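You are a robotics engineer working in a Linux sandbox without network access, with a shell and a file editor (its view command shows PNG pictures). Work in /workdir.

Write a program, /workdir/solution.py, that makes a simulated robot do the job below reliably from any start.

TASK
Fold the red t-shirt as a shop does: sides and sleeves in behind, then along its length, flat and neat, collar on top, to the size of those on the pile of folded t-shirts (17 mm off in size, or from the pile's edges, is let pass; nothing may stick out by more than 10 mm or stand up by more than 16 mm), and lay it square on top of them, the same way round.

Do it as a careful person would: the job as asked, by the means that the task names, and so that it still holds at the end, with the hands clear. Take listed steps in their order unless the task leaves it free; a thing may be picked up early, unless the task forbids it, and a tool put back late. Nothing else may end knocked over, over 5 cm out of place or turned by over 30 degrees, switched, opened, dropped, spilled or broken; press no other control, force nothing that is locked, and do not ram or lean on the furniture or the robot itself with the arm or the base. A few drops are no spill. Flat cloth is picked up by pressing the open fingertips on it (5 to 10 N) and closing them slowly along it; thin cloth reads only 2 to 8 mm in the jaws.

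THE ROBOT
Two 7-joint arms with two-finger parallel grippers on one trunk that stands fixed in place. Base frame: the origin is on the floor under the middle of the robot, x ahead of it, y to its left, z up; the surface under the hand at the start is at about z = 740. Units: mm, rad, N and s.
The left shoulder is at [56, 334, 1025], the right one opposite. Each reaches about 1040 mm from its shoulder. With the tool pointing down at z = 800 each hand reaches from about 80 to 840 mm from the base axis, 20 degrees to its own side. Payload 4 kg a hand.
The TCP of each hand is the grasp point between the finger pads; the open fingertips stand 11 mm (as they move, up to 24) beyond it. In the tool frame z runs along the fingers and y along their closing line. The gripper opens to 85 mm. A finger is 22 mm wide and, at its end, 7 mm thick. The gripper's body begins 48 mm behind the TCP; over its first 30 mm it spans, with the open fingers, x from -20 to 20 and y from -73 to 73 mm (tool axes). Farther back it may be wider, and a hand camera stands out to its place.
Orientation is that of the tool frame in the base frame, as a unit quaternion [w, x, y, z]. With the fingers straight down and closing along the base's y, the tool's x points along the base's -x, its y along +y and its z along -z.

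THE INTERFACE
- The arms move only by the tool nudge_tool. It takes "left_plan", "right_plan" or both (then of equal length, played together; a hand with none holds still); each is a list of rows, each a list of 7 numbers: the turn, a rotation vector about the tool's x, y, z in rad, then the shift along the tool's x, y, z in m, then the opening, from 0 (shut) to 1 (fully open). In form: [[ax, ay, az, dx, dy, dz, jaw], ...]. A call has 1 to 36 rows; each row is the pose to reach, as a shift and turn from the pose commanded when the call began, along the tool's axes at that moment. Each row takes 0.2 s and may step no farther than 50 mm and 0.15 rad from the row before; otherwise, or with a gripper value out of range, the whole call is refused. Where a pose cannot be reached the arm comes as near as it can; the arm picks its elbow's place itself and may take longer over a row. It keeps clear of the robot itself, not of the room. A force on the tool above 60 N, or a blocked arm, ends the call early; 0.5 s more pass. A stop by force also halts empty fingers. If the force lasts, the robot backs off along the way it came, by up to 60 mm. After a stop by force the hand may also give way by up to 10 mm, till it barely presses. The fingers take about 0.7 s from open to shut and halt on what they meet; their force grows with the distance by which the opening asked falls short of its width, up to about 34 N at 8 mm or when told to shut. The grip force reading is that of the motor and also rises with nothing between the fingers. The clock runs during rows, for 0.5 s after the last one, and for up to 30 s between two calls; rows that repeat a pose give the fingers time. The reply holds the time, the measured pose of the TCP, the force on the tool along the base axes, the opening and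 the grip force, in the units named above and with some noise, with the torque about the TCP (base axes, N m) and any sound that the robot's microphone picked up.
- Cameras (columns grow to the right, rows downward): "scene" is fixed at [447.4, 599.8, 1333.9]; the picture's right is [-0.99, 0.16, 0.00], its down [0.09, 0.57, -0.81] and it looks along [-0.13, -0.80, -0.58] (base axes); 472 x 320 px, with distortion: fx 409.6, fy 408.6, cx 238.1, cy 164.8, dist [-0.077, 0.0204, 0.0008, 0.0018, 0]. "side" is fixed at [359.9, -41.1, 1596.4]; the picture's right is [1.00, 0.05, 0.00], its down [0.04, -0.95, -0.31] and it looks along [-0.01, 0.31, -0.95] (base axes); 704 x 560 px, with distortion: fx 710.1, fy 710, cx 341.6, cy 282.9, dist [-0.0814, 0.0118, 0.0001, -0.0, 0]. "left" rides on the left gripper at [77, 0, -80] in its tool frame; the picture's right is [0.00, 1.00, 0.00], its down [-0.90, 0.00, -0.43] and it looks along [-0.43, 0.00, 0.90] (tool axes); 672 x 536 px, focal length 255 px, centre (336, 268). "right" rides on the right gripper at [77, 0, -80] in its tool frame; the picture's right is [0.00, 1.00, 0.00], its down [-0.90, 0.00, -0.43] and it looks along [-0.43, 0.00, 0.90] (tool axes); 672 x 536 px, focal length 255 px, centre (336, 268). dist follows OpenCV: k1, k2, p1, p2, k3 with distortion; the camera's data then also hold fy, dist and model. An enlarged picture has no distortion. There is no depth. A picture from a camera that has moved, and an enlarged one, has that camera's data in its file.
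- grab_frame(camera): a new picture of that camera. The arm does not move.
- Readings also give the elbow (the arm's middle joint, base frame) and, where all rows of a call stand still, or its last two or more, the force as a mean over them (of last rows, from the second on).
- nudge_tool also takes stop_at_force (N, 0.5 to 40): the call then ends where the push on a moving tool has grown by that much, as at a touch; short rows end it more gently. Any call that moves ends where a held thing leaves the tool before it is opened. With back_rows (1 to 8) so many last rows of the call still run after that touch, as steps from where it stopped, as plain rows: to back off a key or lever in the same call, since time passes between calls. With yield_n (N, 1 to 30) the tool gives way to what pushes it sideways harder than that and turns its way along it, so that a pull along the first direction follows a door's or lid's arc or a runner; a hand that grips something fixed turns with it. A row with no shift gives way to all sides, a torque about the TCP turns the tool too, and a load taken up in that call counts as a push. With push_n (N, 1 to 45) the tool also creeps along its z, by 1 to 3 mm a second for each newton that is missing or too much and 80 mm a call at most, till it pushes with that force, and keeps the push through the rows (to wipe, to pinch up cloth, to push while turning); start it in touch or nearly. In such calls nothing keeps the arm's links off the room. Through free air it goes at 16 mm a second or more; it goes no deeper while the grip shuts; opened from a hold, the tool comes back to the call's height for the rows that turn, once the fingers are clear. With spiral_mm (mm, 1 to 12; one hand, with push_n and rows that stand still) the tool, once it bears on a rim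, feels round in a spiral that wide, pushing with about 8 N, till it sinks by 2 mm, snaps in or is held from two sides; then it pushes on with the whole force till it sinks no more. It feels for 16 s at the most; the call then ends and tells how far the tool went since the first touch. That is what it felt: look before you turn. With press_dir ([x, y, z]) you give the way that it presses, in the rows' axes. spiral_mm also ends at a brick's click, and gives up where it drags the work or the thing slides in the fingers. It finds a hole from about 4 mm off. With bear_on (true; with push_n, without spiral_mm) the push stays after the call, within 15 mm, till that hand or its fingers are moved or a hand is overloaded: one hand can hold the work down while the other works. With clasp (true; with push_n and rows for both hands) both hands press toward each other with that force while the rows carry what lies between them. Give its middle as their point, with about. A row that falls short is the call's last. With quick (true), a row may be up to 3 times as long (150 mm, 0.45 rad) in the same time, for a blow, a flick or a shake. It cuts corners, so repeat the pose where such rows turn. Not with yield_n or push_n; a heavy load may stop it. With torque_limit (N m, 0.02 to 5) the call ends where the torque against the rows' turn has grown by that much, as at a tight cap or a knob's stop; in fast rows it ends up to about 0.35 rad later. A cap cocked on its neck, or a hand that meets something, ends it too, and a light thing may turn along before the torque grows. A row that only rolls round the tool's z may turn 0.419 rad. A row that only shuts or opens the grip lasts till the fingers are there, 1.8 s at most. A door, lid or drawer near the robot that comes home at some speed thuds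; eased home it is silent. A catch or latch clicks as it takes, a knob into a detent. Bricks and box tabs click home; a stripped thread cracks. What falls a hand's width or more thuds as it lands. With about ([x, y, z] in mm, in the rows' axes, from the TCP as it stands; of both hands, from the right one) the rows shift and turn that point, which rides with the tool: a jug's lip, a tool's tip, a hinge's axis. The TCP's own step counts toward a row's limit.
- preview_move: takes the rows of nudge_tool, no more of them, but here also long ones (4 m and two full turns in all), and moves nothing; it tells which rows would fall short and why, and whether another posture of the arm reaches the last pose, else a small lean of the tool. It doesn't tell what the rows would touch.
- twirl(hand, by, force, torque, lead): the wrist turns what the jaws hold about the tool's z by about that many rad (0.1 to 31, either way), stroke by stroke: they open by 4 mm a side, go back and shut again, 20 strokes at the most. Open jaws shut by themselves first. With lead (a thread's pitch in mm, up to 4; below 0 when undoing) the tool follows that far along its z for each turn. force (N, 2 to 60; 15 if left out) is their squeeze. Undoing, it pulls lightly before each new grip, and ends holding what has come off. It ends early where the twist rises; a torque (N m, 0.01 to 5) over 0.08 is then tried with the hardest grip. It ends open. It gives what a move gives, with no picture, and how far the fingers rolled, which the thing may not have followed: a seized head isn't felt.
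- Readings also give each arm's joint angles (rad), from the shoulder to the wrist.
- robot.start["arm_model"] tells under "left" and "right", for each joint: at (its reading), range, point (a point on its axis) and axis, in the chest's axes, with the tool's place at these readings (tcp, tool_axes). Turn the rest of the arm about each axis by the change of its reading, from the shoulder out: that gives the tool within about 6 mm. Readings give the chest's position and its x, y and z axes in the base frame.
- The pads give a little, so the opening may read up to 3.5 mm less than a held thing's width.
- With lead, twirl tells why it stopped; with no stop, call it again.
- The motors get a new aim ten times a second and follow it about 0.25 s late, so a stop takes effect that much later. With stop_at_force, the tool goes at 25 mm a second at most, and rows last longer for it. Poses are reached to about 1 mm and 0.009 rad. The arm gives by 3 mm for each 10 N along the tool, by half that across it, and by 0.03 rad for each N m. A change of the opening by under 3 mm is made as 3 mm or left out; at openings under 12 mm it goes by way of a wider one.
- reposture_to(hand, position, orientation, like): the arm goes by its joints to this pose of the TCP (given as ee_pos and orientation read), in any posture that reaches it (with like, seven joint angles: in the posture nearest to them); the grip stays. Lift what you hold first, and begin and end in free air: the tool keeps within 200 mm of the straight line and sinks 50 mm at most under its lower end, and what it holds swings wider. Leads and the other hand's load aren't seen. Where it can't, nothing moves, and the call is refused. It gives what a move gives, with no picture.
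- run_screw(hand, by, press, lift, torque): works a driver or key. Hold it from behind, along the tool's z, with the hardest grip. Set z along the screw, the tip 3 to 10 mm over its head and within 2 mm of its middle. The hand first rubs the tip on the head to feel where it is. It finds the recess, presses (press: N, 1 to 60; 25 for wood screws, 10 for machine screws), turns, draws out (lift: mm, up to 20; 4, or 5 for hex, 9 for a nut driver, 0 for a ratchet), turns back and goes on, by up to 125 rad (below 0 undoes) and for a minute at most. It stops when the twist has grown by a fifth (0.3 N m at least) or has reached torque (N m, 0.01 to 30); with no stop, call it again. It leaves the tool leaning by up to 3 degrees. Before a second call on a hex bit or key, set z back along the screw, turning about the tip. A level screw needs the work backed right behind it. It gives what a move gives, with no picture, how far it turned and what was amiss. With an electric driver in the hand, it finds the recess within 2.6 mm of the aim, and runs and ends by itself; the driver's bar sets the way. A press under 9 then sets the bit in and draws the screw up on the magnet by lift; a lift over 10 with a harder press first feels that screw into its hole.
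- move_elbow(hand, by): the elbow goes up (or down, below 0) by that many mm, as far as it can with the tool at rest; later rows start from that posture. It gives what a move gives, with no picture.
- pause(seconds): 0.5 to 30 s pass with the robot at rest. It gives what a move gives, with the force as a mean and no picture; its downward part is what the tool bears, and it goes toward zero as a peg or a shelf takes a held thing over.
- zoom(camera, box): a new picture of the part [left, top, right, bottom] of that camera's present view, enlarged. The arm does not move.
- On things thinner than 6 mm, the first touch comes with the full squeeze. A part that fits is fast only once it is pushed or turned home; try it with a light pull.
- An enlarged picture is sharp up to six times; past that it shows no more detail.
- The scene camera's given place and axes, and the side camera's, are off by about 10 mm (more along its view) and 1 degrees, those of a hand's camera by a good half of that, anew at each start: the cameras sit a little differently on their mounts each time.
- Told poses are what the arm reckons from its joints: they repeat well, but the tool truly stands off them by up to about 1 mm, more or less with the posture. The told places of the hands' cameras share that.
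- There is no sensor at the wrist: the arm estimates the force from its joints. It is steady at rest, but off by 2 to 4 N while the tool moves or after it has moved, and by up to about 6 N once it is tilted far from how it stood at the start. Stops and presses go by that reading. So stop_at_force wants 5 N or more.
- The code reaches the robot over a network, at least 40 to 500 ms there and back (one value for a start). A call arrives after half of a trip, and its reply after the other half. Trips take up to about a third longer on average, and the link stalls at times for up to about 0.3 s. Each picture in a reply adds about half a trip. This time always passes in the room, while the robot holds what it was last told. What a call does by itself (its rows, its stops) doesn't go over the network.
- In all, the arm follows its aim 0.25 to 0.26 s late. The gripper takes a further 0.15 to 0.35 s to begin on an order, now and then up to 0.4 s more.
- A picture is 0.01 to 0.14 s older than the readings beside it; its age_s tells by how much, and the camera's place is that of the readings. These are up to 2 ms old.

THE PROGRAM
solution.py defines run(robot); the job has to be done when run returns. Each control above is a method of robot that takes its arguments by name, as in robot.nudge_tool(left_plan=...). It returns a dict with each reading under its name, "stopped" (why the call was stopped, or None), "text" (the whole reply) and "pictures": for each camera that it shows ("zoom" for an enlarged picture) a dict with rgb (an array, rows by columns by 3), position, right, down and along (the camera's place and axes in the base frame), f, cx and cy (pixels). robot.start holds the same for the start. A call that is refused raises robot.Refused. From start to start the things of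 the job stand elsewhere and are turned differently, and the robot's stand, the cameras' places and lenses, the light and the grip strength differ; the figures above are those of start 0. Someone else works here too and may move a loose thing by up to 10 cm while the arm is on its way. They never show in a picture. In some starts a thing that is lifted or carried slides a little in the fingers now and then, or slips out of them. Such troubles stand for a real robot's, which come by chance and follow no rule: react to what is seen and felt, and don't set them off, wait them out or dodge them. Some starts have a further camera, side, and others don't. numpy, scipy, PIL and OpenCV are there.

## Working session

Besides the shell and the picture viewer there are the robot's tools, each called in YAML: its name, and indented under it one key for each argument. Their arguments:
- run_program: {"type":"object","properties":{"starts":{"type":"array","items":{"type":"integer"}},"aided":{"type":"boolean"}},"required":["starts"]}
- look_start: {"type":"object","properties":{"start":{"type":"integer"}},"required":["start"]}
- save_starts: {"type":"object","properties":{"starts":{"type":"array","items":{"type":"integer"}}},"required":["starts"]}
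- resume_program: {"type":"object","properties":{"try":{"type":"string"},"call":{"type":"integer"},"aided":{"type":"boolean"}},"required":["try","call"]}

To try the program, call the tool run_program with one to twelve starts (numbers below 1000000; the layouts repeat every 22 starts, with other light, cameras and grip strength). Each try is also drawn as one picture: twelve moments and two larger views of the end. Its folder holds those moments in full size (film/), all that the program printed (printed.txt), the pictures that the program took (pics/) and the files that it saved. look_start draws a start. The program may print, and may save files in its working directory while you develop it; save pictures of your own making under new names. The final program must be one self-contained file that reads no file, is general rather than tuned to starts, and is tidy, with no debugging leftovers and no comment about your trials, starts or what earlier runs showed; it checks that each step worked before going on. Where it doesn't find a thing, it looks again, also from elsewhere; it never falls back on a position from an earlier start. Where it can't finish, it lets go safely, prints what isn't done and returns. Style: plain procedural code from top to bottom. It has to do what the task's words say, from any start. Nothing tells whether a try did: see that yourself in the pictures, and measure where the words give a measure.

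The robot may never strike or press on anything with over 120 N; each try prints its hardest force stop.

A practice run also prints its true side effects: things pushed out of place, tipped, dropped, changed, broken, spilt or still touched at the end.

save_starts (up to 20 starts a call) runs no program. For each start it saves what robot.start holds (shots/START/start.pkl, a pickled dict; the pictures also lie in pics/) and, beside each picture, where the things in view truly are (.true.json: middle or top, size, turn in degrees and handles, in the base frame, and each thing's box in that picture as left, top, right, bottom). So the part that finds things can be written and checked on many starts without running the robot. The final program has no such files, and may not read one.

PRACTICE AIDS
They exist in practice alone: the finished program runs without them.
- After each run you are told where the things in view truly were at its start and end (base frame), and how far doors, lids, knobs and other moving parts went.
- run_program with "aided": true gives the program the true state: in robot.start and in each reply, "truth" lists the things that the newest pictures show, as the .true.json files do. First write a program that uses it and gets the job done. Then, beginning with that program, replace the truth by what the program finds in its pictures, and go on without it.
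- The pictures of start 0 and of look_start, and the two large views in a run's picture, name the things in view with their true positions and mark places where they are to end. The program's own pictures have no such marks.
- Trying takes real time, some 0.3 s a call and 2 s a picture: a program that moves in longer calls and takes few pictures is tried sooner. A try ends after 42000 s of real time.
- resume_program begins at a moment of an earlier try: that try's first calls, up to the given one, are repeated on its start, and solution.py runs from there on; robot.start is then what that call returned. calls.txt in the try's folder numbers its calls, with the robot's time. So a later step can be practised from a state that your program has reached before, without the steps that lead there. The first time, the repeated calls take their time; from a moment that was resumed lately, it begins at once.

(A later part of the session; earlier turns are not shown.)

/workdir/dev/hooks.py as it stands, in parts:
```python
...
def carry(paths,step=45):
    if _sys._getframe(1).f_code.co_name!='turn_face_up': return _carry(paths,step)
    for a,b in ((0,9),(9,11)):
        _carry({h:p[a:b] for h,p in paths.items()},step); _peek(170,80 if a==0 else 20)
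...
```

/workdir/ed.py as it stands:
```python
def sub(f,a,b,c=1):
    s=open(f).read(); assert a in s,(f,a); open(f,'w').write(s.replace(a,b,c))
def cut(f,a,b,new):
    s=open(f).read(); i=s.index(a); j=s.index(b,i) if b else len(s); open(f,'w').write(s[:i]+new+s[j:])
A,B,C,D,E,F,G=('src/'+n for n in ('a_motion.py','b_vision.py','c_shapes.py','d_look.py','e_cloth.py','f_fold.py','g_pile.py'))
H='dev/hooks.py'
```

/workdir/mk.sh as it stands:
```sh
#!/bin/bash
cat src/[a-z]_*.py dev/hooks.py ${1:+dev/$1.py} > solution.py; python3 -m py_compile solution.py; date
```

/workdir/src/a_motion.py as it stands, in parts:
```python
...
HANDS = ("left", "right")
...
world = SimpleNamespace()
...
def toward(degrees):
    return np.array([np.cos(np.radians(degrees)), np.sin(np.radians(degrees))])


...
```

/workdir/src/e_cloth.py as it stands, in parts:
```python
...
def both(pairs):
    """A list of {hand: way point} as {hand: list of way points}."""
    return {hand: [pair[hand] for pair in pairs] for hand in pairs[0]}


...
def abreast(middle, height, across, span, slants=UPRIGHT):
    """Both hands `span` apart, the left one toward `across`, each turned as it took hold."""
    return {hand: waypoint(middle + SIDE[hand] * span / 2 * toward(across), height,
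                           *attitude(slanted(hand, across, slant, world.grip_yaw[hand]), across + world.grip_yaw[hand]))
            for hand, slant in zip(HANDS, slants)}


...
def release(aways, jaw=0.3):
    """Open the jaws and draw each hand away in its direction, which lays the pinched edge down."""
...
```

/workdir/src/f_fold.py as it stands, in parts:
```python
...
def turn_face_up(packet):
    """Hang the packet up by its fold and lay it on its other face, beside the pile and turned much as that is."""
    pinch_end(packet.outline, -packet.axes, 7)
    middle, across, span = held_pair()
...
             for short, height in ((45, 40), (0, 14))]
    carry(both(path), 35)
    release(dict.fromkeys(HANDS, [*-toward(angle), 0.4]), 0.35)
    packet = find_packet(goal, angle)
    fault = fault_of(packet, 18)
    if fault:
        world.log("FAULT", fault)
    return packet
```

```bash
cd /workdir && cat > tmp/e.py <<'EOF'
from ed import *
cut(F,'    angle, hanging = min(','    release(dict.fromkeys(HANDS, [*-toward','''    angle, hanging = min(world.pile.angle, -5), packet.size[0] - 20
    goal = np.array([max(530, world.near + 190), min(max(0, world.pile.outline[:, 1].max() + 185), world.left - 135)])
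    start, end = (goal + ahead * toward(angle) for ahead in (170, packet.size[0] / 2 - hanging))
    aside = np.array([middle[0], min(middle[1], goal[1] + 20)])
    path = [abreast(xy, hanging + above, across + (angle + 90 - across) * share, span, [(0, 6)] * 2)
            for xy, above, share in ((middle, -90, 0), ((middle + aside) / 2, -10, 0.1), (aside, 35, 0.3), (aside, 35, 0.55),
                                     ((aside + start) / 2, 35, 0.8), (start, 35, 1), (start, 30, 1), (start, 25, 1), (start, 20, 1))]
    path += [abreast(end + short * toward(angle), height, angle + 90, span, [(12, 0), (15, 6)])
             for short, height in ((45, 40), (0, 14))]
    carry(both(path), 35)
''')
sub(H,"((0,10),(10,13))","((0,9),(9,11))")
EOF
PYTHONPATH=. python3 tmp/e.py && ./mk.sh && (python3 dry.py 0 1 3 6 7 8 > tmp/d1 2>&1 & python3 dry.py 9 11 12 14 18 > tmp/d2 2>&1; wait; cat tmp/d1 tmp/d2) | sed "s/, /,/g"
```

```text
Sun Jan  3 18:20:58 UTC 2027
0 [530 105] [array([ 0,11]),None] {'turn_face': (115,27,39,[616,119,961],[441,104,961])} {'turn_over': 148,'turn_face_up': 151}
1 [585 105] [array([ 9,53]),None] {'turn_face': (94,27,39,[671,119,961],[496,104,961])} {'turn_over': 143,'turn_face_up': 149}
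3 [530. 109.] [array([ 0,11]),None] {'turn_face': (115,27,39,[616,123,961],[441,108,961])} {'turn_over': 148}
6 [530. -10.] [array([ 9,41]),None] {'turn_face': (129,28,39,[616,4,961],[441,-11,961])} {'look_down': 144,'turn_over': 144,'turn_face_up': 151}
7 [585. 134.] [array([27,11]),None] {'fold_leng': (133,33,39,[669,-63,869],[520,-89,870]),'turn_face': (89,27,39,[671,148,961],[496,132,961])} {'turn_over': 143}
8 [530 105] [array([ 0,11]),None] {'turn_face': (115,27,39,[616,119,961],[441,104,961])} {'turn_over': 148,'turn_face_up': 151}
9 [530.  48.] [array([45,26]),None] {'turn_face': (122,28,39,[616,62,961],[441,46,961])} {'turn_over': 146}
11 [585 105] [array([12,38]),None] {'turn_face': (94,27,39,[671,119,961],[496,104,961])} {'turn_over': 143,'turn_face_up': 149}
12 [530. 100.] [array([ 0,17]),None] {'turn_face': (116,27,39,[616,115,961],[441,99,961])} {'turn_over': 147,'turn_face_up': 151}
14 [ 530. -154.] [('slide',320),array([48,23]),None,('slide',-320)] {} {'look_down': 176,'turn_over': 151}
18 [585 105] [array([21,38]),None] {'turn_face': (94,27,39,[671,119,961],[496,104,961])} {'turn_over': 143,'turn_face_up': 149}
```

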